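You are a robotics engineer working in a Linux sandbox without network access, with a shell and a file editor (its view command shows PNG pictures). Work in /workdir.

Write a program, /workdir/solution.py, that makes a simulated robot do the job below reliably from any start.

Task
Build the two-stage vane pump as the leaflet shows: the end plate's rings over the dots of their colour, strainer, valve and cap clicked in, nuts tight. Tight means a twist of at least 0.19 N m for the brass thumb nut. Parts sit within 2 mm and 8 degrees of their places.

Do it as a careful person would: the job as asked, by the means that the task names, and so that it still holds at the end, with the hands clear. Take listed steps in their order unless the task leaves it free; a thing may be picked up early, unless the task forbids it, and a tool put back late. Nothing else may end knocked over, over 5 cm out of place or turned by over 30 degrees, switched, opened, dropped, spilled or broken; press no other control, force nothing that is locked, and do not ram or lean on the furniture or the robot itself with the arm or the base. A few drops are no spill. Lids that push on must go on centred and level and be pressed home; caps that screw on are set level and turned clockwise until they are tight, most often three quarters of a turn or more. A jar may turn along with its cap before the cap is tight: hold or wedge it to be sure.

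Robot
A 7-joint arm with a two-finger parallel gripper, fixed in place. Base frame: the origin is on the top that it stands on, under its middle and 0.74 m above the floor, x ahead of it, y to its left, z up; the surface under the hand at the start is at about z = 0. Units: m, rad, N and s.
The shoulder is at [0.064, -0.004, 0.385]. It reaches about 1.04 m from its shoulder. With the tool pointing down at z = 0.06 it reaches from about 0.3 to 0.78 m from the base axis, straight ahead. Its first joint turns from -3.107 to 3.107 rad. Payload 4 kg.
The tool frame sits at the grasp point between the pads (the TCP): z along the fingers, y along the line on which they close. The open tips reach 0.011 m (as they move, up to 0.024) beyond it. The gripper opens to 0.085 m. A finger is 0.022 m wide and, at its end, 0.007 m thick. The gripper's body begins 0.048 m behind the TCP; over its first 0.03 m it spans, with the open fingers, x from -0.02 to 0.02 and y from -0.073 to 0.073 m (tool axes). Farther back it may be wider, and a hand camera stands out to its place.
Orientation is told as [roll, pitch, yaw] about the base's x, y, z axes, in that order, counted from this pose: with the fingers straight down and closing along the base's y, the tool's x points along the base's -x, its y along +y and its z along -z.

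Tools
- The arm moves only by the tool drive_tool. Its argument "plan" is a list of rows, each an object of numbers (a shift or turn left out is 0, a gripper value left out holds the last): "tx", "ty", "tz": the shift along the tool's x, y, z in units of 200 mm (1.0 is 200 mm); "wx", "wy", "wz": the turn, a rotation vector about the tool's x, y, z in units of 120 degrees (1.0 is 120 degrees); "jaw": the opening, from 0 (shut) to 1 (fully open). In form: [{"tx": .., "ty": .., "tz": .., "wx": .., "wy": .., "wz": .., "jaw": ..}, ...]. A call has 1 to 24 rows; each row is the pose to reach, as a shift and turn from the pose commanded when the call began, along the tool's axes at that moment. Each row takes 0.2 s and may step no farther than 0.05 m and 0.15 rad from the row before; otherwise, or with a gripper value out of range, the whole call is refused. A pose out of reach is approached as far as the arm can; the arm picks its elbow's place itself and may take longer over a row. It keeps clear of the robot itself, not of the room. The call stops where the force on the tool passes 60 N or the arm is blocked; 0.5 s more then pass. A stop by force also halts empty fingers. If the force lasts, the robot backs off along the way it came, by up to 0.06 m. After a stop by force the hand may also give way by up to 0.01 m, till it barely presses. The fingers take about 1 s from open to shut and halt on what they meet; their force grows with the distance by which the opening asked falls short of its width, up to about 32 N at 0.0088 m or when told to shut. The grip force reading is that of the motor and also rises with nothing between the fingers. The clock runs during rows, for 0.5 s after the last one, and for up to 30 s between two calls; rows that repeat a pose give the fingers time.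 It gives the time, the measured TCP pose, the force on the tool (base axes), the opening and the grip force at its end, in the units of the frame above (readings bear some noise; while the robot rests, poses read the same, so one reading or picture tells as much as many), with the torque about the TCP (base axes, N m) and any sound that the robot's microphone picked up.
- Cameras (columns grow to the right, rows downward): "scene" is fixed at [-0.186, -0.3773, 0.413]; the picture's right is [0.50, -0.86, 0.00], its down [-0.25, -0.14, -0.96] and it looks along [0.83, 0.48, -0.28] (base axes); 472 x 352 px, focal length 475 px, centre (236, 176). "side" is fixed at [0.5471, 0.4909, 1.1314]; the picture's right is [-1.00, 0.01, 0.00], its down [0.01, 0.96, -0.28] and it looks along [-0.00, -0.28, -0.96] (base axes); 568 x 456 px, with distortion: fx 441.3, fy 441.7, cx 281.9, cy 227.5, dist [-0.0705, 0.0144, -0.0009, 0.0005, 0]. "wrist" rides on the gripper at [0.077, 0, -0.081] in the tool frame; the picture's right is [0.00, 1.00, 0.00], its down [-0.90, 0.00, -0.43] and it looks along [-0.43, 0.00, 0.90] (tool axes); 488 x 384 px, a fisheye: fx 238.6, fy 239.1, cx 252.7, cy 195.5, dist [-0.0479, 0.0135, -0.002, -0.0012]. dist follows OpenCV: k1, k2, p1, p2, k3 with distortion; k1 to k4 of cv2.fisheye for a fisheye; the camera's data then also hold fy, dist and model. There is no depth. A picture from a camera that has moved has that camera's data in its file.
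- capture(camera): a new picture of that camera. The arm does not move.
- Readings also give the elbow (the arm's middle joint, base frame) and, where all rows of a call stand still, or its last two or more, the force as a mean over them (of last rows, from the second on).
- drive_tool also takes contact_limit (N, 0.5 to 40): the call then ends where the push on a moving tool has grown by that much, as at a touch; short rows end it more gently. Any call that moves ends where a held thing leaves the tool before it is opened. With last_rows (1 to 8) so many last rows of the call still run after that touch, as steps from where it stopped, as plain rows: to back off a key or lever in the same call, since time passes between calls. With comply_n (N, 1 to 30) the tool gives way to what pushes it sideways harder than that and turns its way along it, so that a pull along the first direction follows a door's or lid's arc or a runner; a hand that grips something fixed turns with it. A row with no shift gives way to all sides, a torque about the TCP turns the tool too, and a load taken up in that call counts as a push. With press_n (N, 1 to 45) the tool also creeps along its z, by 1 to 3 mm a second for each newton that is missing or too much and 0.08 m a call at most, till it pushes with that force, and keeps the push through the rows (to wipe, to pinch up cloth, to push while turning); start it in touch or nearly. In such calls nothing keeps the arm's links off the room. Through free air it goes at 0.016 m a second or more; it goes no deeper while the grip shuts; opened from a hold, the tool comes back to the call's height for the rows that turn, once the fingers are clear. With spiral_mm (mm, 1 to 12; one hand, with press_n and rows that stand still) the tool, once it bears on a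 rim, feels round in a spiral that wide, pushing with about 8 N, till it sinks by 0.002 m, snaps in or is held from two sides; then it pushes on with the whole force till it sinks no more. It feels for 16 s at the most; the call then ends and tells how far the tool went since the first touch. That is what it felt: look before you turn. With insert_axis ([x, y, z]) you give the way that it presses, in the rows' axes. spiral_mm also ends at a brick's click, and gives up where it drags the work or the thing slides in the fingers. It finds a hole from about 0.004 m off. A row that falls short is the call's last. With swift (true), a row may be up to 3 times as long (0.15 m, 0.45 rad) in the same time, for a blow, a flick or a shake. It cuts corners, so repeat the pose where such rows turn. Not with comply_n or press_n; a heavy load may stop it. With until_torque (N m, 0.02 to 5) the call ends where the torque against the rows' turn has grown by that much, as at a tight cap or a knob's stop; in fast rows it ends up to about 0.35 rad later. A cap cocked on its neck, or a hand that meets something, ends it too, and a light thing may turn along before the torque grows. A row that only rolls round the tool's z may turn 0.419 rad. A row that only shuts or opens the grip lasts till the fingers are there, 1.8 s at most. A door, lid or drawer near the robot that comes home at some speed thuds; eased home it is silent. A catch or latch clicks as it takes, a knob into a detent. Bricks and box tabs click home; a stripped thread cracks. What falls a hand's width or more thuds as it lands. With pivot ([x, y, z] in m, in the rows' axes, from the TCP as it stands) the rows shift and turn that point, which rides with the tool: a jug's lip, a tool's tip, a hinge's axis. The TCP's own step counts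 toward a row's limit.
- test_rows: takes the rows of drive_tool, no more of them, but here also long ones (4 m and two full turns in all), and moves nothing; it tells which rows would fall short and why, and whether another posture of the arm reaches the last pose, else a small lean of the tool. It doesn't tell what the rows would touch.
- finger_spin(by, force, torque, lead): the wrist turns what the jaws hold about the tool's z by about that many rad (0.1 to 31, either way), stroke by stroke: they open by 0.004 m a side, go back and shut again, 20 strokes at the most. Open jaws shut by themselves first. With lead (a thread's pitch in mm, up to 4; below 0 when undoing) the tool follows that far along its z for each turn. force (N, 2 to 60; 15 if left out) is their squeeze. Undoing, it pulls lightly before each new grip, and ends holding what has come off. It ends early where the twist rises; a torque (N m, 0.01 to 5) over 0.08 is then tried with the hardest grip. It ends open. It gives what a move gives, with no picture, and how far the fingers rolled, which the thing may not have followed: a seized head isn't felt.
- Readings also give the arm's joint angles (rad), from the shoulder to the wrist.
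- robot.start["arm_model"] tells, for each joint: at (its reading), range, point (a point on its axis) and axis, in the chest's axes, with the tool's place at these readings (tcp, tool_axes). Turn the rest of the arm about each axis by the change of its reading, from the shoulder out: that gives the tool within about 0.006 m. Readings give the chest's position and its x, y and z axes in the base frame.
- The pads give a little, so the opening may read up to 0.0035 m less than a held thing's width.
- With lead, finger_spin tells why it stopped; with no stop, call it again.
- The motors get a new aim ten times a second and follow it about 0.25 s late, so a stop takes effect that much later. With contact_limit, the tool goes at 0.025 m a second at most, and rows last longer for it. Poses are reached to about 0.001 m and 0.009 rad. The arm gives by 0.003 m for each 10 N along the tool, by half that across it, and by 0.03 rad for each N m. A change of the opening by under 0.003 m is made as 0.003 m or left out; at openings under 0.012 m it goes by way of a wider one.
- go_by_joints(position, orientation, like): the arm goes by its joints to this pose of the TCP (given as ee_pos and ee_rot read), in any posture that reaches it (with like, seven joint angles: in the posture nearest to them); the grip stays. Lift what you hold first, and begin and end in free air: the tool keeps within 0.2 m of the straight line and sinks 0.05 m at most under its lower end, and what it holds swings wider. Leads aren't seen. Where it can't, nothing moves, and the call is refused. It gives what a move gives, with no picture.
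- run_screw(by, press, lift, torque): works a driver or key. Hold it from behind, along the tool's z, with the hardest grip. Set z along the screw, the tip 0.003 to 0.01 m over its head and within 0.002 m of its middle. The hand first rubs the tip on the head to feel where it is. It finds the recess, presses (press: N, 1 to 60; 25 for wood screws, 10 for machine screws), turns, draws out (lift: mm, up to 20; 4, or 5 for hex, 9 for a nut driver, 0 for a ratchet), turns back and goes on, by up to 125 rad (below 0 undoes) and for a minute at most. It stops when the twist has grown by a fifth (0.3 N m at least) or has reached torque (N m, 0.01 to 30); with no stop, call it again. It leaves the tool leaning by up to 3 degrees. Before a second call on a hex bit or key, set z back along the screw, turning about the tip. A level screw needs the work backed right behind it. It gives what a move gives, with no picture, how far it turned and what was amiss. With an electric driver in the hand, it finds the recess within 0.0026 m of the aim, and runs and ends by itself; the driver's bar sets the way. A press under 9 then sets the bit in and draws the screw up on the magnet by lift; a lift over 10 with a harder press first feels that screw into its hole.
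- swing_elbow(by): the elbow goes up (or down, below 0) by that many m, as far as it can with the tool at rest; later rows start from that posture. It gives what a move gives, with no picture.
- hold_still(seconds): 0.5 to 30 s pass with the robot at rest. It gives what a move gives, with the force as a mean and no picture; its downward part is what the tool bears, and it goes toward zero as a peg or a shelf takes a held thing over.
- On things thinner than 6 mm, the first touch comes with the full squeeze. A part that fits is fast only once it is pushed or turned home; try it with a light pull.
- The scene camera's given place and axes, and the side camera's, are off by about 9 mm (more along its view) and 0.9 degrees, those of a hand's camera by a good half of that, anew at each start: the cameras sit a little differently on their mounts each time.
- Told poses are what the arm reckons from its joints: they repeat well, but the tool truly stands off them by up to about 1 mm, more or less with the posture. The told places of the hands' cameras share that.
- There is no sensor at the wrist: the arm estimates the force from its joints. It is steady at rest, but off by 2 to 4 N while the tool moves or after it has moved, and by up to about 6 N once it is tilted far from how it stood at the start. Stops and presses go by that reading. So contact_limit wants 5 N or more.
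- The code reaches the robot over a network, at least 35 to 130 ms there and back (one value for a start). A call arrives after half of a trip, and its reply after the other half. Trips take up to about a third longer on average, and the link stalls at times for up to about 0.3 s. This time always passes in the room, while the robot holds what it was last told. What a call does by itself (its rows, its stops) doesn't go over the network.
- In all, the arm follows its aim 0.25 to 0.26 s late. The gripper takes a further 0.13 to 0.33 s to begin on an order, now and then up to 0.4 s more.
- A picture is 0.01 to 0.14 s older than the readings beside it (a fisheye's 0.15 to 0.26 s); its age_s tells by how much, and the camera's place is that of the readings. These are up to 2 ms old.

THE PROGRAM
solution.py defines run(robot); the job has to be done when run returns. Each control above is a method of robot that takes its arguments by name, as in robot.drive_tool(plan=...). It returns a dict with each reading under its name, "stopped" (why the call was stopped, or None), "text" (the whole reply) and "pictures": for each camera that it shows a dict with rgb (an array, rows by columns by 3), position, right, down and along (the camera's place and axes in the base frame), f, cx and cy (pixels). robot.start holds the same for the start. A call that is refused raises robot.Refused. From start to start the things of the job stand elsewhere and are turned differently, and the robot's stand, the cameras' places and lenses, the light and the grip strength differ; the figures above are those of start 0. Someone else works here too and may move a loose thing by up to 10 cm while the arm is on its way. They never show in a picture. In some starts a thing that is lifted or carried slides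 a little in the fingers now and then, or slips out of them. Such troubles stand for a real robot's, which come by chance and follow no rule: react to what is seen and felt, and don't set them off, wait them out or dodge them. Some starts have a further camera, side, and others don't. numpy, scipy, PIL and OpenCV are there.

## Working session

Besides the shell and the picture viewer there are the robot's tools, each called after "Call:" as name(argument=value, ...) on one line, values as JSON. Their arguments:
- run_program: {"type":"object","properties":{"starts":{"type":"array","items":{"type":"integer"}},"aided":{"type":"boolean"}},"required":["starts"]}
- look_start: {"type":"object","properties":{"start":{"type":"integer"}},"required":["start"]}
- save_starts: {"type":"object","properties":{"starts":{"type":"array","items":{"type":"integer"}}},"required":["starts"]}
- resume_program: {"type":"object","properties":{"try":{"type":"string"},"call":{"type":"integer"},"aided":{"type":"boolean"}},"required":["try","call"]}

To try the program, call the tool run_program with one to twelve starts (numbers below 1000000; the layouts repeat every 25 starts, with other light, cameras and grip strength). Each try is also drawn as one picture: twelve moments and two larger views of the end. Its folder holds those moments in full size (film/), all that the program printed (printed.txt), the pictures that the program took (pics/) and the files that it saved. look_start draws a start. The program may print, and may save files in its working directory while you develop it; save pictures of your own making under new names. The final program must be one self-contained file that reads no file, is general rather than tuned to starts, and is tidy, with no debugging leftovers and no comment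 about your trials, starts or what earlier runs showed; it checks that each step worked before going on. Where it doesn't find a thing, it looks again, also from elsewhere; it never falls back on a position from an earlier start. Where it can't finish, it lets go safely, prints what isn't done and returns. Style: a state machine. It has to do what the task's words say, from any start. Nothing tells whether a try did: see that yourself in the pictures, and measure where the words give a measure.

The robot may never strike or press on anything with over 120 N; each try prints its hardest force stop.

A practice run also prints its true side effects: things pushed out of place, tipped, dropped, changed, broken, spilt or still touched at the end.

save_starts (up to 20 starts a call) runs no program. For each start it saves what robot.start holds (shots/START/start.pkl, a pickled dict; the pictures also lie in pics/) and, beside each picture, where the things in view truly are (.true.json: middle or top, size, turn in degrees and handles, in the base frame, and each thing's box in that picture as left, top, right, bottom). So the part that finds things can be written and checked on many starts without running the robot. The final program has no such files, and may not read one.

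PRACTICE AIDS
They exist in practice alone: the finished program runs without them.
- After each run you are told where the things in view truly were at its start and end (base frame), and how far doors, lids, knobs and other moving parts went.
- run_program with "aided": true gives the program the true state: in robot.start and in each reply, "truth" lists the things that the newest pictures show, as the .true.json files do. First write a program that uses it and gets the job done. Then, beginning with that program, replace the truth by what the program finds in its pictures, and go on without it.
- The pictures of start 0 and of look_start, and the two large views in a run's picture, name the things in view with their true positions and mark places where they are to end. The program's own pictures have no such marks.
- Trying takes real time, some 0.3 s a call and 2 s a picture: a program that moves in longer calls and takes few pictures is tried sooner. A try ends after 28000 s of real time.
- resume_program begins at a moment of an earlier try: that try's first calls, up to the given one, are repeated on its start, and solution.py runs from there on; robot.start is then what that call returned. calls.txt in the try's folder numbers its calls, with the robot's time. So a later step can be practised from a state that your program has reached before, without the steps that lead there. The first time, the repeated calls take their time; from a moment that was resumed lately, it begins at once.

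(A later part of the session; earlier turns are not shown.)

Call:
run_program(starts=[0,1,3,4,8,16,20,23], aided=true)

```text
start 0: the program ran to its end; ended at 1468 s after 696 calls; force stops 0; side effects: none; picture: runs/024_start0/film.png
truly, at the start (base frame, m): tall stator middle [0.772, 0.382, 0.015], turned 166.0 degrees; tall rotor middle [0.649, 0.14, 0.015], turned -121.0 degrees; tall vane middle [0.63, 0.384, 0.023], turned -111.0 degrees; tall vane middle [0.619, 0.356, 0.023], turned -111.0 degrees; middle plate middle [0.381, 0.013, 0.016], turned -124.0 degrees; short stator middle [0.909, 0.308, 0.009], turned 86.0 degrees; short rotor middle [0.617, 0.498, 0.009], turned 35.0 degrees; short vane middle [0.463, 0.371, 0.009], turned -9.0 degrees; end plate middle [0.456, -0.038, 0.017], turned -124.0 degrees; steel spacer middle [0.476, -0.25, 0.008], turned -95.0 degrees; steel spacer middle [0.645, 0.045, 0.008], turned 15.0 degrees; inlet strainer middle [0.388, -0.135, 0.009], turned 44.0 degrees; exhaust valve middle [0.438, 0.219, 0.009], turned -119.0 degrees; shaft cap middle [0.61, 0.078, 0.009], turned -180.0 degrees; brass thumb nut middle [0.347, 0.188, 0.007], turned 131.0 degrees; brass thumb nut middle [0.263, 0.135, 0.007], turned 18.0 degrees
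truly, at the end (base frame, m): tall stator middle [0.523, 0.17, 0.053], turned -135.0 degrees; tall rotor middle [0.521, 0.172, 0.053], turned -135.0 degrees; middle plate middle [0.523, 0.17, 0.072], turned -135.0 degrees; short stator middle [0.523, 0.17, 0.085], turned 45.0 degrees; short rotor middle [0.521, 0.172, 0.085], turned 45.0 degrees; end plate middle [0.523, 0.17, 0.099], turned -135.0 degrees; steel spacer middle [0.49, 0.137, 0.112], turned -20.0 degrees; steel spacer middle [0.556, 0.203, 0.112], turned 59.0 degrees; inlet strainer middle [0.541, 0.188, 0.107], turned 74.0 degrees; exhaust valve middle [0.505, 0.152, 0.107], turned 48.0 degrees; shaft cap middle [0.523, 0.17, 0.108], turned -149.0 degrees; brass thumb nut middle [0.556, 0.202, 0.127], turned 104.0 degrees; brass thumb nut middle [0.491, 0.137, 0.127], turned -7.0 degrees; valve holder middle [0.346, 0.092, 0.006], turned -135.0 degrees; plate rest middle [0.419, -0.012, 0.006], turned -124.0 degrees; vane holder middle [0.614, 0.342, 0.007], turned -111.0 degrees
drag: the short stator isn't where it was
click: the strainer doesn't click in

start 1: the program ran to its end; ended at 1429 s after 637 calls; force stops 0; side effects: none; picture: runs/024_start1/film.png
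truly, at the start (base frame, m): tall stator middle [0.64, 0.544, 0.015], turned 0.0 degrees; tall rotor middle [0.631, 0.126, 0.015], turned 123.0 degrees; tall vane middle [0.691, 0.379, 0.023], turned -152.0 degrees; middle plate middle [0.37, 0.07, 0.016], turned -141.0 degrees; short stator middle [0.851, 0.354, 0.009], turned 108.0 degrees; short rotor middle [0.511, 0.35, 0.009], turned -31.0 degrees; end plate middle [0.427, 0.001, 0.017], turned -141.0 degrees; steel spacer middle [0.427, 0.288, 0.008], turned -58.0 degrees; steel spacer middle [0.569, 0.145, 0.008], turned 97.0 degrees; inlet strainer middle [0.48, -0.118, 0.009], turned -126.0 degrees; exhaust valve middle [0.21, 0.004, 0.009], turned -160.0 degrees; shaft cap middle [0.541, 0.199, 0.017], turned -78.0 degrees; brass thumb nut middle [0.298, -0.094, 0.007], turned -60.0 degrees; brass thumb nut middle [0.266, -0.034, 0.007], turned -113.0 degrees; plate rest middle [0.398, 0.036, 0.006], turned -141.0 degrees; pump leaflet middle [0.733, 0.003, 0.133], turned -133.0 degrees
truly, at the end (base frame, m): tall stator middle [0.488, 0.205, 0.053], turned 45.0 degrees; tall rotor middle [0.486, 0.206, 0.053], turned -135.0 degrees; tall vane middle [0.476, 0.195, 0.053], turned -135.0 degrees; middle plate middle [0.488, 0.205, 0.072], turned -135.0 degrees; short stator middle [0.488, 0.205, 0.085], turned 45.0 degrees; short rotor middle [0.487, 0.207, 0.085], turned 45.0 degrees; end plate middle [0.488, 0.205, 0.099], turned -135.0 degrees; steel spacer middle [0.455, 0.172, 0.112], turned -56.0 degrees; steel spacer middle [0.521, 0.237, 0.112], turned 129.0 degrees; inlet strainer middle [0.507, 0.223, 0.107], turned -119.0 degrees; exhaust valve middle [0.47, 0.186, 0.107], turned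 -141.0 degrees; shaft cap middle [0.488, 0.205, 0.108], turned 10.0 degrees; brass thumb nut middle [0.455, 0.172, 0.127], turned -38.0 degrees; brass thumb nut middle [0.52, 0.237, 0.127], turned -91.0 degrees; valve holder middle [0.311, 0.127, 0.006], turned -135.0 degrees; plate rest middle [0.399, 0.035, 0.006], turned -141.0 degrees

start 3: the program ran to its end; ended at 1245 s after 552 calls; force stops 0; side effects: none; picture: runs/024_start3/film.png
truly, at the start (base frame, m): tall stator middle [0.327, -0.657, 0.015], turned -38.0 degrees; tall rotor middle [0.518, -0.663, 0.015], turned 13.0 degrees; tall vane middle [0.427, -0.483, 0.023], turned 110.0 degrees; tall vane middle [0.416, -0.455, 0.023], turned 110.0 degrees; middle plate middle [0.083, -0.396, 0.016], turned 119.0 degrees; short stator middle [0.355, -0.815, 0.009], turned -140.0 degrees; short rotor middle [0.357, -0.534, 0.009], turned 7.0 degrees; short vane middle [0.177, -0.668, 0.009], turned -46.0 degrees; short vane middle [0.307, -0.42, 0.009], turned -36.0 degrees; end plate middle [0.005, -0.44, 0.017], turned 119.0 degrees; steel spacer middle [-0.095, -0.404, 0.008], turned -122.0 degrees; steel spacer middle [0.157, -0.467, 0.008], turned 84.0 degrees; inlet strainer middle [0.178, -0.603, 0.009], turned 2.0 degrees; exhaust valve middle [-0.167, -0.412, 0.009], turned 98.0 degrees; shaft cap middle [0.143, -0.635, 0.009], turned 163.0 degrees; brass thumb nut middle [0.093, -0.24, 0.007], turned -179.0 degrees
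truly, at the end (base frame, m): tall stator middle [0.24, -0.523, 0.053], turned -45.0 degrees; tall rotor middle [0.242, -0.521, 0.053], turned 135.0 degrees; tall vane middle [0.232, -0.511, 0.053], turned 135.0 degrees; tall vane middle [0.253, -0.532, 0.053], turned 136.0 degrees; middle plate middle [0.24, -0.523, 0.072], turned 135.0 degrees; short stator middle [0.24, -0.523, 0.085], turned -45.0 degrees; short rotor middle [0.242, -0.521, 0.085], turned -45.0 degrees; short vane middle [0.232, -0.511, 0.085], turned -43.0 degrees; short vane middle [0.252, -0.532, 0.085], turned -45.0 degrees; end plate middle [0.241, -0.524, 0.099], turned 135.0 degrees; steel spacer middle [0.207, -0.491, 0.112], turned -61.0 degrees; steel spacer middle [0.273, -0.556, 0.112], turned -127.0 degrees; inlet strainer middle [0.259, -0.542, 0.107], turned -43.0 degrees; exhaust valve middle [0.222, -0.505, 0.107], turned 132.0 degrees; shaft cap middle [0.241, -0.524, 0.108], turned -165.0 degrees; brass thumb nut middle [0.208, -0.491, 0.127], turned 176.0 degrees

start 4: the program ran to its end; ended at 1523 s after 772 calls; force stops 0; side effects: none; picture: runs/024_start4/film.png
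truly, at the start (base frame, m): tall stator middle [0.632, 0.171, 0.015], turned -40.0 degrees; tall rotor middle [0.545, 0.399, 0.015], turned 42.0 degrees; middle plate middle [0.357, -0.031, 0.016], turned -157.0 degrees; short stator middle [0.722, 0.499, 0.009], turned -72.0 degrees; short rotor middle [0.749, 0.171, 0.009], turned -80.0 degrees; end plate middle [0.392, -0.114, 0.017], turned -157.0 degrees; steel spacer middle [0.444, 0.199, 0.008], turned -83.0 degrees; steel spacer middle [0.509, 0.005, 0.008], turned 72.0 degrees; inlet strainer middle [0.391, 0.161, 0.009], turned -11.0 degrees; exhaust valve middle [0.565, 0.07, 0.009], turned 84.0 degrees; shaft cap middle [0.427, 0.076, 0.017], turned 26.0 degrees; brass thumb nut middle [0.46, 0.013, 0.007], turned 56.0 degrees; brass thumb nut middle [0.293, -0.167, 0.007], turned 78.0 degrees; valve holder middle [0.311, 0.057, 0.006], turned -135.0 degrees
truly, at the end (base frame, m): tall stator middle [0.488, 0.135, 0.053], turned 45.0 degrees; tall rotor middle [0.486, 0.137, 0.053], turned 44.0 degrees; middle plate middle [0.488, 0.135, 0.072], turned -135.0 degrees; short stator middle [0.488, 0.135, 0.085], turned -135.0 degrees; short rotor middle [0.486, 0.136, 0.085], turned -135.0 degrees; end plate middle [0.488, 0.135, 0.099], turned -135.0 degrees; steel spacer middle [0.444, 0.199, 0.008], turned -83.0 degrees; steel spacer middle [0.509, 0.005, 0.008], turned 72.0 degrees; inlet strainer middle [0.391, 0.161, 0.009], turned -11.0 degrees; exhaust valve middle [0.565, 0.07, 0.009], turned 84.0 degrees; shaft cap middle [0.427, 0.076, 0.017], turned 26.0 degrees; brass thumb nut middle [0.46, 0.013, 0.007], turned 56.0 degrees; brass thumb nut middle [0.293, -0.167, 0.007], turned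 78.0 degrees; valve holder middle [0.311, 0.057, 0.006], turned -135.0 degrees; plate rest middle [0.374, -0.073, 0.006], turned -157.0 degrees; vane holder middle [0.604, 0.334, 0.007], turned -131.0 degrees
approach: there is no free way
approach: there is no free way
approach: there is no free way
approach: the cap isn't where it was
approach: the cap isn't where it was
approach: the cap isn't where it was
approach: the cap isn't where it was
approach: the cap isn't where it was
approach: the cap isn't where it was
approach: the cap isn't where it was
Not done: cap, valve, strainer, spacer, spacer, nut, nut

start 8: the program ran to its end; ended at 1240 s after 599 calls; force stops 0; side effects: none; picture: runs/024_start8/film.png
truly, at the start (base frame, m): tall stator middle [0.718, 0.224, 0.015], turned -178.0 degrees; tall rotor middle [0.452, 0.213, 0.015], turned 51.0 degrees; tall vane middle [0.542, 0.455, 0.023], turned -137.0 degrees; tall vane middle [0.52, 0.434, 0.023], turned -137.0 degrees; middle plate middle [0.455, 0.029, 0.016], turned -141.0 degrees; short stator middle [0.793, 0.349, 0.009], turned 70.0 degrees; short rotor middle [0.906, 0.269, 0.009], turned -115.0 degrees; end plate middle [0.512, -0.042, 0.017], turned -141.0 degrees; steel spacer middle [0.355, -0.018, 0.008], turned -22.0 degrees; steel spacer middle [0.274, -0.042, 0.008], turned 167.0 degrees; inlet strainer middle [0.532, -0.158, 0.009], turned 47.0 degrees; exhaust valve middle [0.506, 0.293, 0.009], turned -121.0 degrees; shaft cap middle [0.602, 0.07, 0.009], turned 33.0 degrees; brass thumb nut middle [0.345, 0.168, 0.007], turned -97.0 degrees; brass thumb nut middle [0.382, -0.168, 0.007], turned -113.0 degrees; plate rest middle [0.483, -0.006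, 0.006], turned -141.0 degrees
truly, at the end (base frame, m): tall stator middle [0.559, 0.205, 0.053], turned -135.0 degrees; middle plate middle [0.559, 0.205, 0.072], turned -135.0 degrees; short stator middle [0.559, 0.205, 0.085], turned 45.0 degrees; short rotor middle [0.557, 0.206, 0.085], turned -136.0 degrees; short vane middle [0.568, 0.217, 0.085], turned 45.0 degrees; end plate middle [0.512, -0.042, 0.017], turned -141.0 degrees; steel spacer middle [0.355, -0.018, 0.008], turned -22.0 degrees; steel spacer middle [0.274, -0.042, 0.008], turned 167.0 degrees; inlet strainer middle [0.532, -0.158, 0.009], turned 47.0 degrees; exhaust valve middle [0.506, 0.293, 0.009], turned -121.0 degrees; shaft cap middle [0.602, 0.07, 0.009], turned 33.0 degrees; brass thumb nut middle [0.345, 0.168, 0.007], turned -97.0 degrees; brass thumb nut middle [0.382, -0.168, 0.007], turned -113.0 degrees; valve holder middle [0.382, 0.127, 0.006], turned -135.0 degrees; plate rest middle [0.483, -0.006, 0.006], turned -141.0 degrees; yellow vial middle [0.284, -0.168, 0.037], turned -135.0 degrees
grasp: the fingers haven't got the short vane
make_room: the short vane can't be grasped
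make_room: the short vane can't be grasped
grasp: the fingers haven't got the short vane
make_room: the short vane can't be grasped
make_room: the short vane can't be grasped
grasp: the fingers haven't got the short vane
make_room: the short vane can't be grasped
Not done: short vane, end plate, cap, valve, strainer, spacer, spacer, nut, nut

start 16: the program ran to its end; ended at 1069 s after 565 calls; force stops 0; side effects: none; picture: runs/024_start16/film.png
truly, at the start (base frame, m): tall stator middle [0.661, 0.154, 0.015], turned 41.0 degrees; tall rotor middle [0.413, 0.246, 0.015], turned -91.0 degrees; tall vane middle [0.667, 0.411, 0.023], turned -140.0 degrees; tall vane middle [0.644, 0.392, 0.023], turned -140.0 degrees; middle plate middle [0.399, 0.021, 0.016], turned -129.0 degrees; short stator middle [0.902, 0.177, 0.009], turned -45.0 degrees; short rotor middle [0.729, 0.379, 0.009], turned 113.0 degrees; short vane middle [0.67, 0.342, 0.009], turned -116.0 degrees; short vane middle [0.675, 0.087, 0.009], turned 146.0 degrees; end plate middle [0.469, -0.036, 0.017], turned -129.0 degrees; steel spacer middle [0.305, -0.063, 0.008], turned -120.0 degrees; steel spacer middle [0.463, 0.1, 0.008], turned 75.0 degrees; inlet strainer middle [0.483, 0.227, 0.009], turned 105.0 degrees; exhaust valve middle [0.595, 0.009, 0.009], turned -10.0 degrees; shaft cap middle [0.545, 0.271, 0.011], turned -131.0 degrees; brass thumb nut middle [0.274, 0.199, 0.007], turned -120.0 degrees
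truly, at the end (base frame, m): tall stator middle [0.523, 0.17, 0.053], turned 45.0 degrees; tall rotor middle [0.522, 0.171, 0.053], turned -135.0 degrees; tall vane middle [0.511, 0.161, 0.053], turned 45.0 degrees; tall vane middle [0.532, 0.181, 0.053], turned -135.0 degrees; middle plate middle [0.524, 0.17, 0.072], turned -135.0 degrees; short stator middle [0.882, 0.114, 0.009], turned -51.0 degrees; short rotor middle [0.522, 0.171, 0.085], turned 46.0 degrees; short vane middle [0.67, 0.342, 0.009], turned -116.0 degrees; short vane middle [0.675, 0.087, 0.009], turned 146.0 degrees; end plate middle [0.469, -0.036, 0.017], turned -129.0 degrees; steel spacer middle [0.305, -0.063, 0.008], turned -120.0 degrees; steel spacer middle [0.463, 0.1, 0.008], turned 75.0 degrees; inlet strainer middle [0.483, 0.227, 0.009], turned 105.0 degrees; exhaust valve middle [0.595, 0.009, 0.009], turned -10.0 degrees; shaft cap middle [0.545, 0.271, 0.011], turned -131.0 degrees; brass thumb nut middle [0.274, 0.199, 0.007], turned -120.0 degrees
bring: the arm was stopped on its way
bring: the arm was stopped on its way
drag: the short stator isn't where it was
make_room: the short stator can't be grasped
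make_room: the short stator can't be grasped
make_room: the short stator can't be grasped
make_room: the short stator can't be grasped
make_room: the short stator can't be grasped
make_room: the short stator can't be grasped
Not done: short stator, short vane, short vane, end plate, cap, valve, strainer, spacer, spacer, nut, nut

start 20: the program ran to its end; ended at 1859 s after 851 calls; force stops 0; side effects: none; picture: runs/024_start20/film.png
truly, at the start (base frame, m): tall stator middle [0.812, 0.322, 0.015], turned -106.0 degrees; tall rotor middle [0.663, 0.12, 0.015], turned 141.0 degrees; tall vane middle [0.595, 0.444, 0.023], turned -149.0 degrees; tall vane middle [0.569, 0.428, 0.023], turned -149.0 degrees; middle plate middle [0.369, 0.062, 0.016], turned -140.0 degrees; short stator middle [0.657, 0.312, 0.009], turned 126.0 degrees; short rotor middle [0.718, 0.455, 0.009], turned -176.0 degrees; short vane middle [0.575, 0.091, 0.009], turned 68.0 degrees; short vane middle [0.385, 0.234, 0.009], turned -155.0 degrees; end plate middle [0.427, -0.007, 0.017], turned -140.0 degrees; steel spacer middle [0.213, 0.153, 0.008], turned -35.0 degrees; steel spacer middle [0.212, 0.211, 0.008], turned -7.0 degrees; inlet strainer middle [0.421, 0.314, 0.009], turned -71.0 degrees; exhaust valve middle [0.303, -0.099, 0.009], turned 64.0 degrees; shaft cap middle [0.488, 0.304, 0.013], turned -136.0 degrees; brass thumb nut middle [0.496, -0.15, 0.007], turned 47.0 degrees
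truly, at the end (base frame, m): tall stator middle [0.488, 0.206, 0.053], turned -135.0 degrees; tall rotor middle [0.486, 0.207, 0.053], turned -135.0 degrees; tall vane middle [0.476, 0.197, 0.053], turned -135.0 degrees; tall vane middle [0.497, 0.218, 0.053], turned -135.0 degrees; middle plate middle [0.488, 0.206, 0.072], turned -135.0 degrees; short stator middle [0.488, 0.205, 0.085], turned -135.0 degrees; short rotor middle [0.486, 0.207, 0.085], turned -135.0 degrees; short vane middle [0.475, 0.197, 0.085], turned 44.0 degrees; short vane middle [0.497, 0.218, 0.085], turned 44.0 degrees; end plate middle [0.488, 0.206, 0.099], turned -135.0 degrees; steel spacer middle [0.455, 0.173, 0.112], turned -35.0 degrees; steel spacer middle [0.52, 0.238, 0.112], turned -22.0 degrees; inlet strainer middle [0.506, 0.224, 0.107], turned -162.0 degrees; exhaust valve middle [0.47, 0.187, 0.107], turned -117.0 degrees; shaft cap middle [0.488, 0.206, 0.108], turned -114.0 degrees; brass thumb nut middle [0.52, 0.238, 0.127], turned 7.0 degrees
bring: the arm was stopped on its way
bring: the arm was stopped on its way
approach: the short vane isn't where it was
click: the cap doesn't click in
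click: the cap doesn't click in

start 23: the program ran to its end; ended at 1997 s after 1025 calls; force stops 0; side effects: none; picture: runs/024_start23/film.png
truly, at the start (base frame, m): tall stator middle [0.891, -0.249, 0.015], turned 24.0 degrees; tall rotor middle [0.74, -0.3, 0.015], turned -50.0 degrees; tall vane middle [0.76, -0.203, 0.023], turned 170.0 degrees; tall vane middle [0.73, -0.198, 0.023], turned 170.0 degrees; middle plate middle [0.324, -0.262, 0.016], turned 170.0 degrees; short stator middle [0.793, -0.526, 0.009], turned -59.0 degrees; short rotor middle [0.586, -0.076, 0.009], turned 51.0 degrees; short vane middle [0.438, -0.223, 0.009], turned 122.0 degrees; end plate middle [0.309, -0.351, 0.017], turned 170.0 degrees; steel spacer middle [0.201, -0.257, 0.008], turned 108.0 degrees; steel spacer middle [0.263, -0.111, 0.008], turned -74.0 degrees; inlet strainer middle [0.718, -0.097, 0.009], turned 128.0 degrees; exhaust valve middle [0.453, -0.369, 0.009], turned -128.0 degrees; shaft cap middle [0.551, -0.154, 0.009], turned -151.0 degrees; brass thumb nut middle [0.544, -0.334, 0.007], turned 138.0 degrees; brass thumb nut middle [0.243, -0.175, 0.007], turned 91.0 degrees
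truly, at the end (base frame, m): tall stator middle [0.54, -0.25, 0.053], turned 0.0 degrees; tall rotor middle [0.54, -0.247, 0.053], turned 0.0 degrees; tall vane middle [0.525, -0.247, 0.053], turned -2.0 degrees; tall vane middle [0.555, -0.248, 0.053], turned 179.0 degrees; middle plate middle [0.54, -0.25, 0.072], turned -180.0 degrees; short stator middle [0.54, -0.25, 0.085], turned 180.0 degrees; short rotor middle [0.54, -0.248, 0.085], turned 0.0 degrees; short vane middle [0.555, -0.248, 0.085], turned -180.0 degrees; end plate middle [0.54, -0.25, 0.099], turned 180.0 degrees; steel spacer middle [0.494, -0.25, 0.112], turned 169.0 degrees; steel spacer middle [0.586, -0.25, 0.112], turned -44.0 degrees; inlet strainer middle [0.566, -0.25, 0.107], turned 0.0 degrees; exhaust valve middle [0.514, -0.25, 0.107], turned -12.0 degrees; shaft cap middle [0.54, -0.25, 0.108], turned -135.0 degrees; brass thumb nut middle [0.604, -0.328, 0.007], turned 43.0 degrees; brass thumb nut middle [0.586, -0.25, 0.127], turned 97.0 degrees
make_room: the short vane can't be grasped
bring: the arm was stopped on its way
bring: the arm was stopped on its way
make_room: the nut can't be grasped
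make_room: the nut can't be grasped
make_room: the nut can't be grasped
make_room: the nut can't be grasped
make_room: the nut can't be grasped
make_room: the nut can't be grasped
make_room: the nut can't be grasped
Not done: nut
```

```bash
cd /workdir && python3 an.py 024
```

```text
start0 retreat calls 689 1461s real 1719 left: - | <192 seat tall vane sup 0.00 n 0 merit 0.00 [-0.1 0 -1 ] [-0 0 -0] true[ 0.5 -1.1 1.8] tilt 0> empty middle plate sup 0.72 n 181 merit 0.22 empty short rotor sup 0.25 n 223 merit 0.14 empty short stator sup 0.42 n 196 merit 0.14 drag@245 drawn None [ 3.5 2. -2.9] <260 hover short stator sup 0.20 n 266 merit 0.00 [0.1 1.3 0 ] [ 0 -0 8.9] true[213.1 210.4 1.8] tilt 0> 
   !!260 the short stator isn't where it was ; drag@302 drawn None [ 4.5 2.6 -1.1] <317 hover short stator sup 0.77 n 259 merit 0.70 [-3.5 -0.3 0 ] [ 0 -0 11.8] true[ 1 -0.9 1.1] tilt 0> <343 hover short vane sup 0.84 n 78 merit 0.66 [-0.6 1.4 0 ] [ 0 -0 13.1] true[ 0.6 -0.1 0.6] tilt 0> <376 hand short vane sup 0.31 n 8 [-0.2 0 -0.3] [ 0 0.1 -0 ] true[ 0.6 -0.7 0.6] tilt 0> nosnap@431 cap [1.1, 0.4, -1.3] empty valve sup 0.26 n 84 merit 0.10 empty strainer sup 0.42 n 125 merit 0.15 refused 2 it found no way there; nothing moved [ 0.3   0.36  0.2   2.16  2.   -0.78 -0.96] [0.81 1.51 0.   0.6 refused 1 it found no way there; nothing moved [ 0.3   0.36  0.2   2.16  2.   -0.78 -0.96] [ 0.55  0.93  0.1   refused 0 it found no way there; nothing moved [ 0.43  0.64  0.15  1.78  1.57 -0.13 -0.65] [ 0.55  0.93  0.1   refused 1 it found no way there; nothing moved [ 1.07  1.26  1.25  1.43  2.04 -0.53 -1.84] [0.81 1.51 0.   0.6 refused 0 it found no way there; nothing moved [ 1.07  1.26  1.25  1.43  2.04 -0.53 -1.84] [ 0.94  1.39  0.62  refused 0 it found no way there; nothing moved [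 1.13  1.9   1.92  1.05  2.04 -0.67 -2.
start1 retreat calls 636 1422s real 1474 left: - | <124 seat tall vane sup 0.72 n 9 merit 0.00 [ 0 0.5 -0.1] [ 0 -0 0.1] true[195.1 161.8 -28.9] tilt 0> <175 seat tall vane sup 0.00 n 0 merit 0.00 [-0.2 0.1 -1.7] [ 0 -0 0.1] true[ 0 -0.9 2.6] tilt 0> empty middle plate sup 0.76 n 181 merit 0.23 spiral@202 middle plate -1 empty short rotor sup 0.18 n 214 merit 0.10 empty short stator sup 0.35 n 237 merit 0.13 make_room@234 drag@234 drawn None [5.5 1. 3.5] drag@248 drawn None [4.2 2.8 0.1] <260 hover short stator sup 0.79 n 296 merit 0.70 [-0.8 3.7 0 ] [-0 0 -4.3] true[-0.1 0.5 0.7] tilt 0> <353 hover cap sup 0.42 n 188 merit 0.22 [ 0.1 -1.1 -0 ] [ 0 -0 0.2] true[ 0.4 -0.4 0.9] tilt 0> <361 hand cap sup 0.45 n 146 [-2.1 -0.5 1.3] [ 0 5.6 -0 ] true[2.5 1 2.7] tilt 11> <369 hover cap sup 0.71 n 189 merit 0.68 [-1.6 2.7 0 ] [ 0 -0 0.1] true[0.7 0.8 0.4] tilt 0> empty valve sup 0.22 n 88 merit 0.09 empty strainer sup 0.44 n 102 merit 0.18 <455 hover strainer sup 0.46 n 117 merit 0.22 [-0.1 -0.5 -0 ] [ 0 -0 1.4] true[ 1 -3.3 1.1] tilt 90> spiral@512 spacer -0 spiral@577 nut 5
start3 retreat calls 551 1237s real 1331 left: - | <81 seat tall rotor sup 0.70 n 127 merit 0.38 [ 0.7 0.4 -2.7] [-0 -0 -0.1] true[1.4 0 3.3] tilt 0> empty tall stator sup 0.42 n 221 merit 0.11 <133 seat tall vane sup 0.83 n 20 merit 0.14 [-0 -0.5 -0.2] [-0 -0 -0.5] true[ 0.9 -0.7 0.9] tilt 0> <155 seat tall vane sup 0.14 n 13 merit 0.00 [-0 -0 -0.2] [-0 -0 -0] true[ 1 -0.2 0.9] tilt 0> empty middle plate sup 0.73 n 164 merit 0.23 empty short rotor sup 0.18 n 222 merit 0.10 drag@211 drawn None [-1. -2.4 1. ] empty valve sup 0.25 n 86 merit 0.11 empty strainer sup 0.37 n 124 merit 0.13
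start4 retreat calls 771 1521s real 1962 left: cap | <130 seat tall vane sup 0.53 n 10 merit 0.00 [ 0 -0.1 0.4] [-0 -0 -0.1] > <164 seat tall vane sup 0.33 n 12 merit 0.00 [ 0.2 -0.1 1.5] [-0 -0 -0.1] true[21.2 20.9 -0.9] tilt 0> empty middle plate sup 0.73 n 162 merit 0.23 spiral@193 middle plate 0 empty short stator sup 0.31 n 237 merit 0.12 drag@225 drawn None [ 0.5 -1.1 2. ] <239 hover short stator sup 0.82 n 302 merit 0.76 [-2.2 -1.5 0 ] [ 0 0 11.2] true[ 0.1 -0.3 0.5] tilt 0> spiral@260 short stator 0 
   !!266 there is no free way ; 
   !!309 there is no free way ; 
   !!353 there is no free way ; <428 hand short vane sup 0.33 n 6 [0.4 0 0.6] [ 0 0.2 -0 ] true[-0.3 -1.1 0.6] tilt 1> spiral@481 end plate 1 <492 hover cap sup 0.00 n 0 merit 0.00 [0 0 0] [0 0 0] true[-0.4 -0.3 0.3] tilt 0> 
   !!492 the cap isn't where it was ; <538 hover cap sup 0.00 n 0 merit 0.00 [0 0 0] [0 0 0] true[-0.7 -0.5 -0.7] tilt 0> 
   !!538 the cap isn't where it was ; <584 hover cap sup 0.00 n 0 merit 0.00 [0 0 0] [0 0 0] true[-0.8 -0.6 -0.5] tilt 0> 
   !!584 the cap isn't where it was ; <630 hover cap sup 0.00 n 0 merit 0.00 [0 0 0] [0 0 0] true[-0.9 -0.8 -0.8] tilt 0> 
   !!630 the cap isn't where it was ; <676 hover cap sup 0.00 n 0 merit 0.00 [0 0 0] [0 0 0] true[-0.4 -0.3 -0.1] tilt 0> 
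   !!676 the cap isn't where it was ; <722 hover cap sup 0.00 n 0 merit 0.00 [0 0 0] [0 0 0] true[-0.8 -0.4 2.3] tilt 0> 
   !!722 the cap isn't where it was ; <768 hover cap sup 0.00 n 0 merit 0.00 [0 0 0] [0 0 0] true[-0.7 -0.6 0.7] tilt 0> 
   !!768 th
start8 retreat calls 598 1238s real 3392 left: short vane | 
   !!66 the fingers haven't got the short vane ; <172 seat tall vane sup 0.32 n 5 merit 0.03 [-0 0 0] [-0 -0 -0] true[-25.3 238.7 -29.3] tilt 0> <185 hover tall vane sup 0.60 n 62 merit 0.40 [ 0 2.5 -0 ] [ 0 0 11.4] true[-0.5 0.6 3.5] tilt 0> <201 seat tall vane sup 0.37 n 10 merit 0.00 [0.1 0 0.8] [0 0 0.1] true[21.6 21.6 -0.1] tilt 0> empty middle plate sup 0.74 n 163 merit 0.23 empty short stator sup 0.31 n 239 merit 0.12 spiral@293 short stator -1 make_room@323 
   !!323 the short vane can't be grasped ; make_room@365 
   !!365 the short vane can't be grasped ; 
   !!416 the fingers haven't got the short vane ; make_room@459 
   !!459 the short vane can't be grasped ; make_room@501 
   !!501 the short vane can't be grasped ; 
   !!552 the fingers haven't got the short vane ; make_room@595 
   !!595 the short vane can't be grasped ;
start16 retreat calls 564 1065s real 1720 left: short stator | 
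   !!90 the arm was stopped on its way row 2: the held thing left the tool; the commanded pose is now the measured one; 
   !!144 the arm was stopped on its way row 2: the held thing left the tool; the commanded pose is now the measured one; <230 seat tall vane sup 0.00 n 0 merit 0.00 [0 0 0] [0 0 0] true[-0 -1.1 1.3] tilt 0> empty middle plate sup 0.73 n 165 merit 0.24 empty short rotor sup 0.18 n 205 merit 0.10 empty short stator sup 0.33 n 227 merit 0.13 drag@310 drawn None [ 0.5 -0.9 -0.2] <324 hover short stator sup 0.17 n 266 merit 0.00 [ 1.9 -0.8 0 ] [ 0 0 -1.8] true[ 210.3 -137.4 0.8] tilt 0> 
   !!324 the short stator isn't where it was ; make_room@366 
   !!366 the short stator can't be grasped ; make_room@406 
   !!406 the short stator can't be grasped ; make_room@444 
   !!444 the short stator can't be grasped ; make_room@483 
   !!483 the short stator can't be grasped ; make_room@523 
   !!523 the short stator can't be grasped ; make_room@561 
   !!561 the short stator can't be grasped ;
start20 retreat calls 849 1852s real 2070 left: - | surveyed 15 missing [] ['cap 0.47 lying', 'tall vane 0.38 standing'] 
   !!69 the arm was stopped on its way stopped: the held thing left the tool; the commanded pose is now the measured one; surveyed 13 missing [] ['cap 0.60 lying', 'spacer 0.33 standing'] drag@136 drawn None [4.3 1.2 0.2] <198 seat tall vane sup 0.78 n 6 merit 0.08 [-0.1 0 -0.6] [-0 0 -0] true[1 0.4 2 ] tilt 0> <223 seat tall vane sup 0.65 n 6 merit 0.00 [-0.2 0 -1.8] [ 0 -0 0] true[0.7 0.1 3.1] tilt 0> empty middle plate sup 0.75 n 165 merit 0.23 empty short stator sup 0.40 n 176 merit 0.18 
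   !!318 the arm was stopped on its way heard: thud | stopped: the held thing left the tool; the commanded pose is now the measured one; surveyed 13 missing [] ['cap 0.52 lying'] <366 hover short vane sup 0.00 n 0 merit 0.00 [0 0 0] [0 0 0] true[ 0.6 -0.5 1.3] tilt 0> 
   !!366 the short vane isn't where it was ; surveyed 13 missing [] ['cap 0.58 lying'] nosnap@551 cap [-0.1, 0.8, -1.4] nosnap@553 cap [0.1, 1.0, -1.2] 
   !!554 the cap doesn't click in ; put_away@555 <560 hand cap sup 0.46 n 171 [-2.1 0.2 0.2] [ 0 2.8 -0 ] true[2.8 1.4 4.4] tilt 12> <569 hover cap sup 0.69 n 189 merit 0.65 [-4.1 -2.3 0 ] [-0 0 -0.1] true[1.6 0.2 0.9] tilt 0> nosnap@586 cap [-0.1, 0.8, 0.2] nosnap@588 cap [0.7, 1.4, -0.5] 
   !!589 the cap doesn't click in ; put_away@590 <595 hand cap sup 0.49 n 159 [-2.1 -0 0.3] [0 3 0] true[3.1 2.1 4.7] tilt 12> <603 hover cap sup 0.69 n 189 merit 0.66 [-3.8 -1.1 0 ] [-0 0 -0.2] true[1 0.2 0.9] tilt 0
start23 retreat calls 1023 1994s real 2309 left: nut | spiral@76 tall rotor 0 drag@82 drawn None [2. 1.4 3. ] <96 hover tall stator sup 0.84 n 261 merit 0.76 [-5.5 0.9 0 ] [-0 0 -1.9] true[-1.2 -0.3 0 ] tilt 0> spiral@115 tall stator 2 <136 hand tall vane sup 0.26 n 7 [-0.5 0 -1.1] [ 0 0.3 -0 ] true[-2 -0.3 -0.8] tilt 0> spiral@140 tall vane -2 <146 seat tall vane sup 0.47 n 11 merit 0.00 [ 0 0.4 -0.1] [ 0 -0 0.2] true[-2 -0.7 0.5] tilt 0> <155 seat tall vane sup 0.62 n 114 merit 0.13 [-0.9 -0 0.3] [ 0 -0 0.3] true[-2.9 -1.1 0.1] tilt 0> empty middle plate sup 0.70 n 175 merit 0.21 spiral@200 middle plate 0 empty short stator sup 0.34 n 237 merit 0.13 refused 2 it found no way there; nothing moved [-0.48  1.46  0.06  0.55  0.67  0.54  2.11] [-0.24  0.37  0.    spiral@266 short stator 0 <286 hand short vane sup 0.39 n 12 [0.9 0 1.3] [-0 0.2 0 ] true[-3 0.2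 1.9] tilt 2> make_room@297 
   !!297 the short vane can't be grasped ; 
   !!349 the arm was stopped on its way heard: thud | stopped: the held thing left the tool; the commanded pose is now the measured one; spiral@441 end plate 0 empty valve sup 0.26 n 88 merit 0.12 empty strainer sup 0.25 n 126 merit 0.09 <558 hover strainer sup 0.65 n 138 merit 0.53 [-0.2 3.3 0 ] [-0 0 -0.2] true[ 0.8 -0.3 0.6] tilt 90> spiral@616 spacer 1 spiral@642 spacer 1 
   !!660 the arm was stopped on its way row 1: the held thing left the tool; the commanded pose is now the measured one; surveyed 13 missing [] ['nut 0.58 inverted'] spiral@739 nut 6 make_room@750 
   !!750 the nut can't be grasped ; s
```

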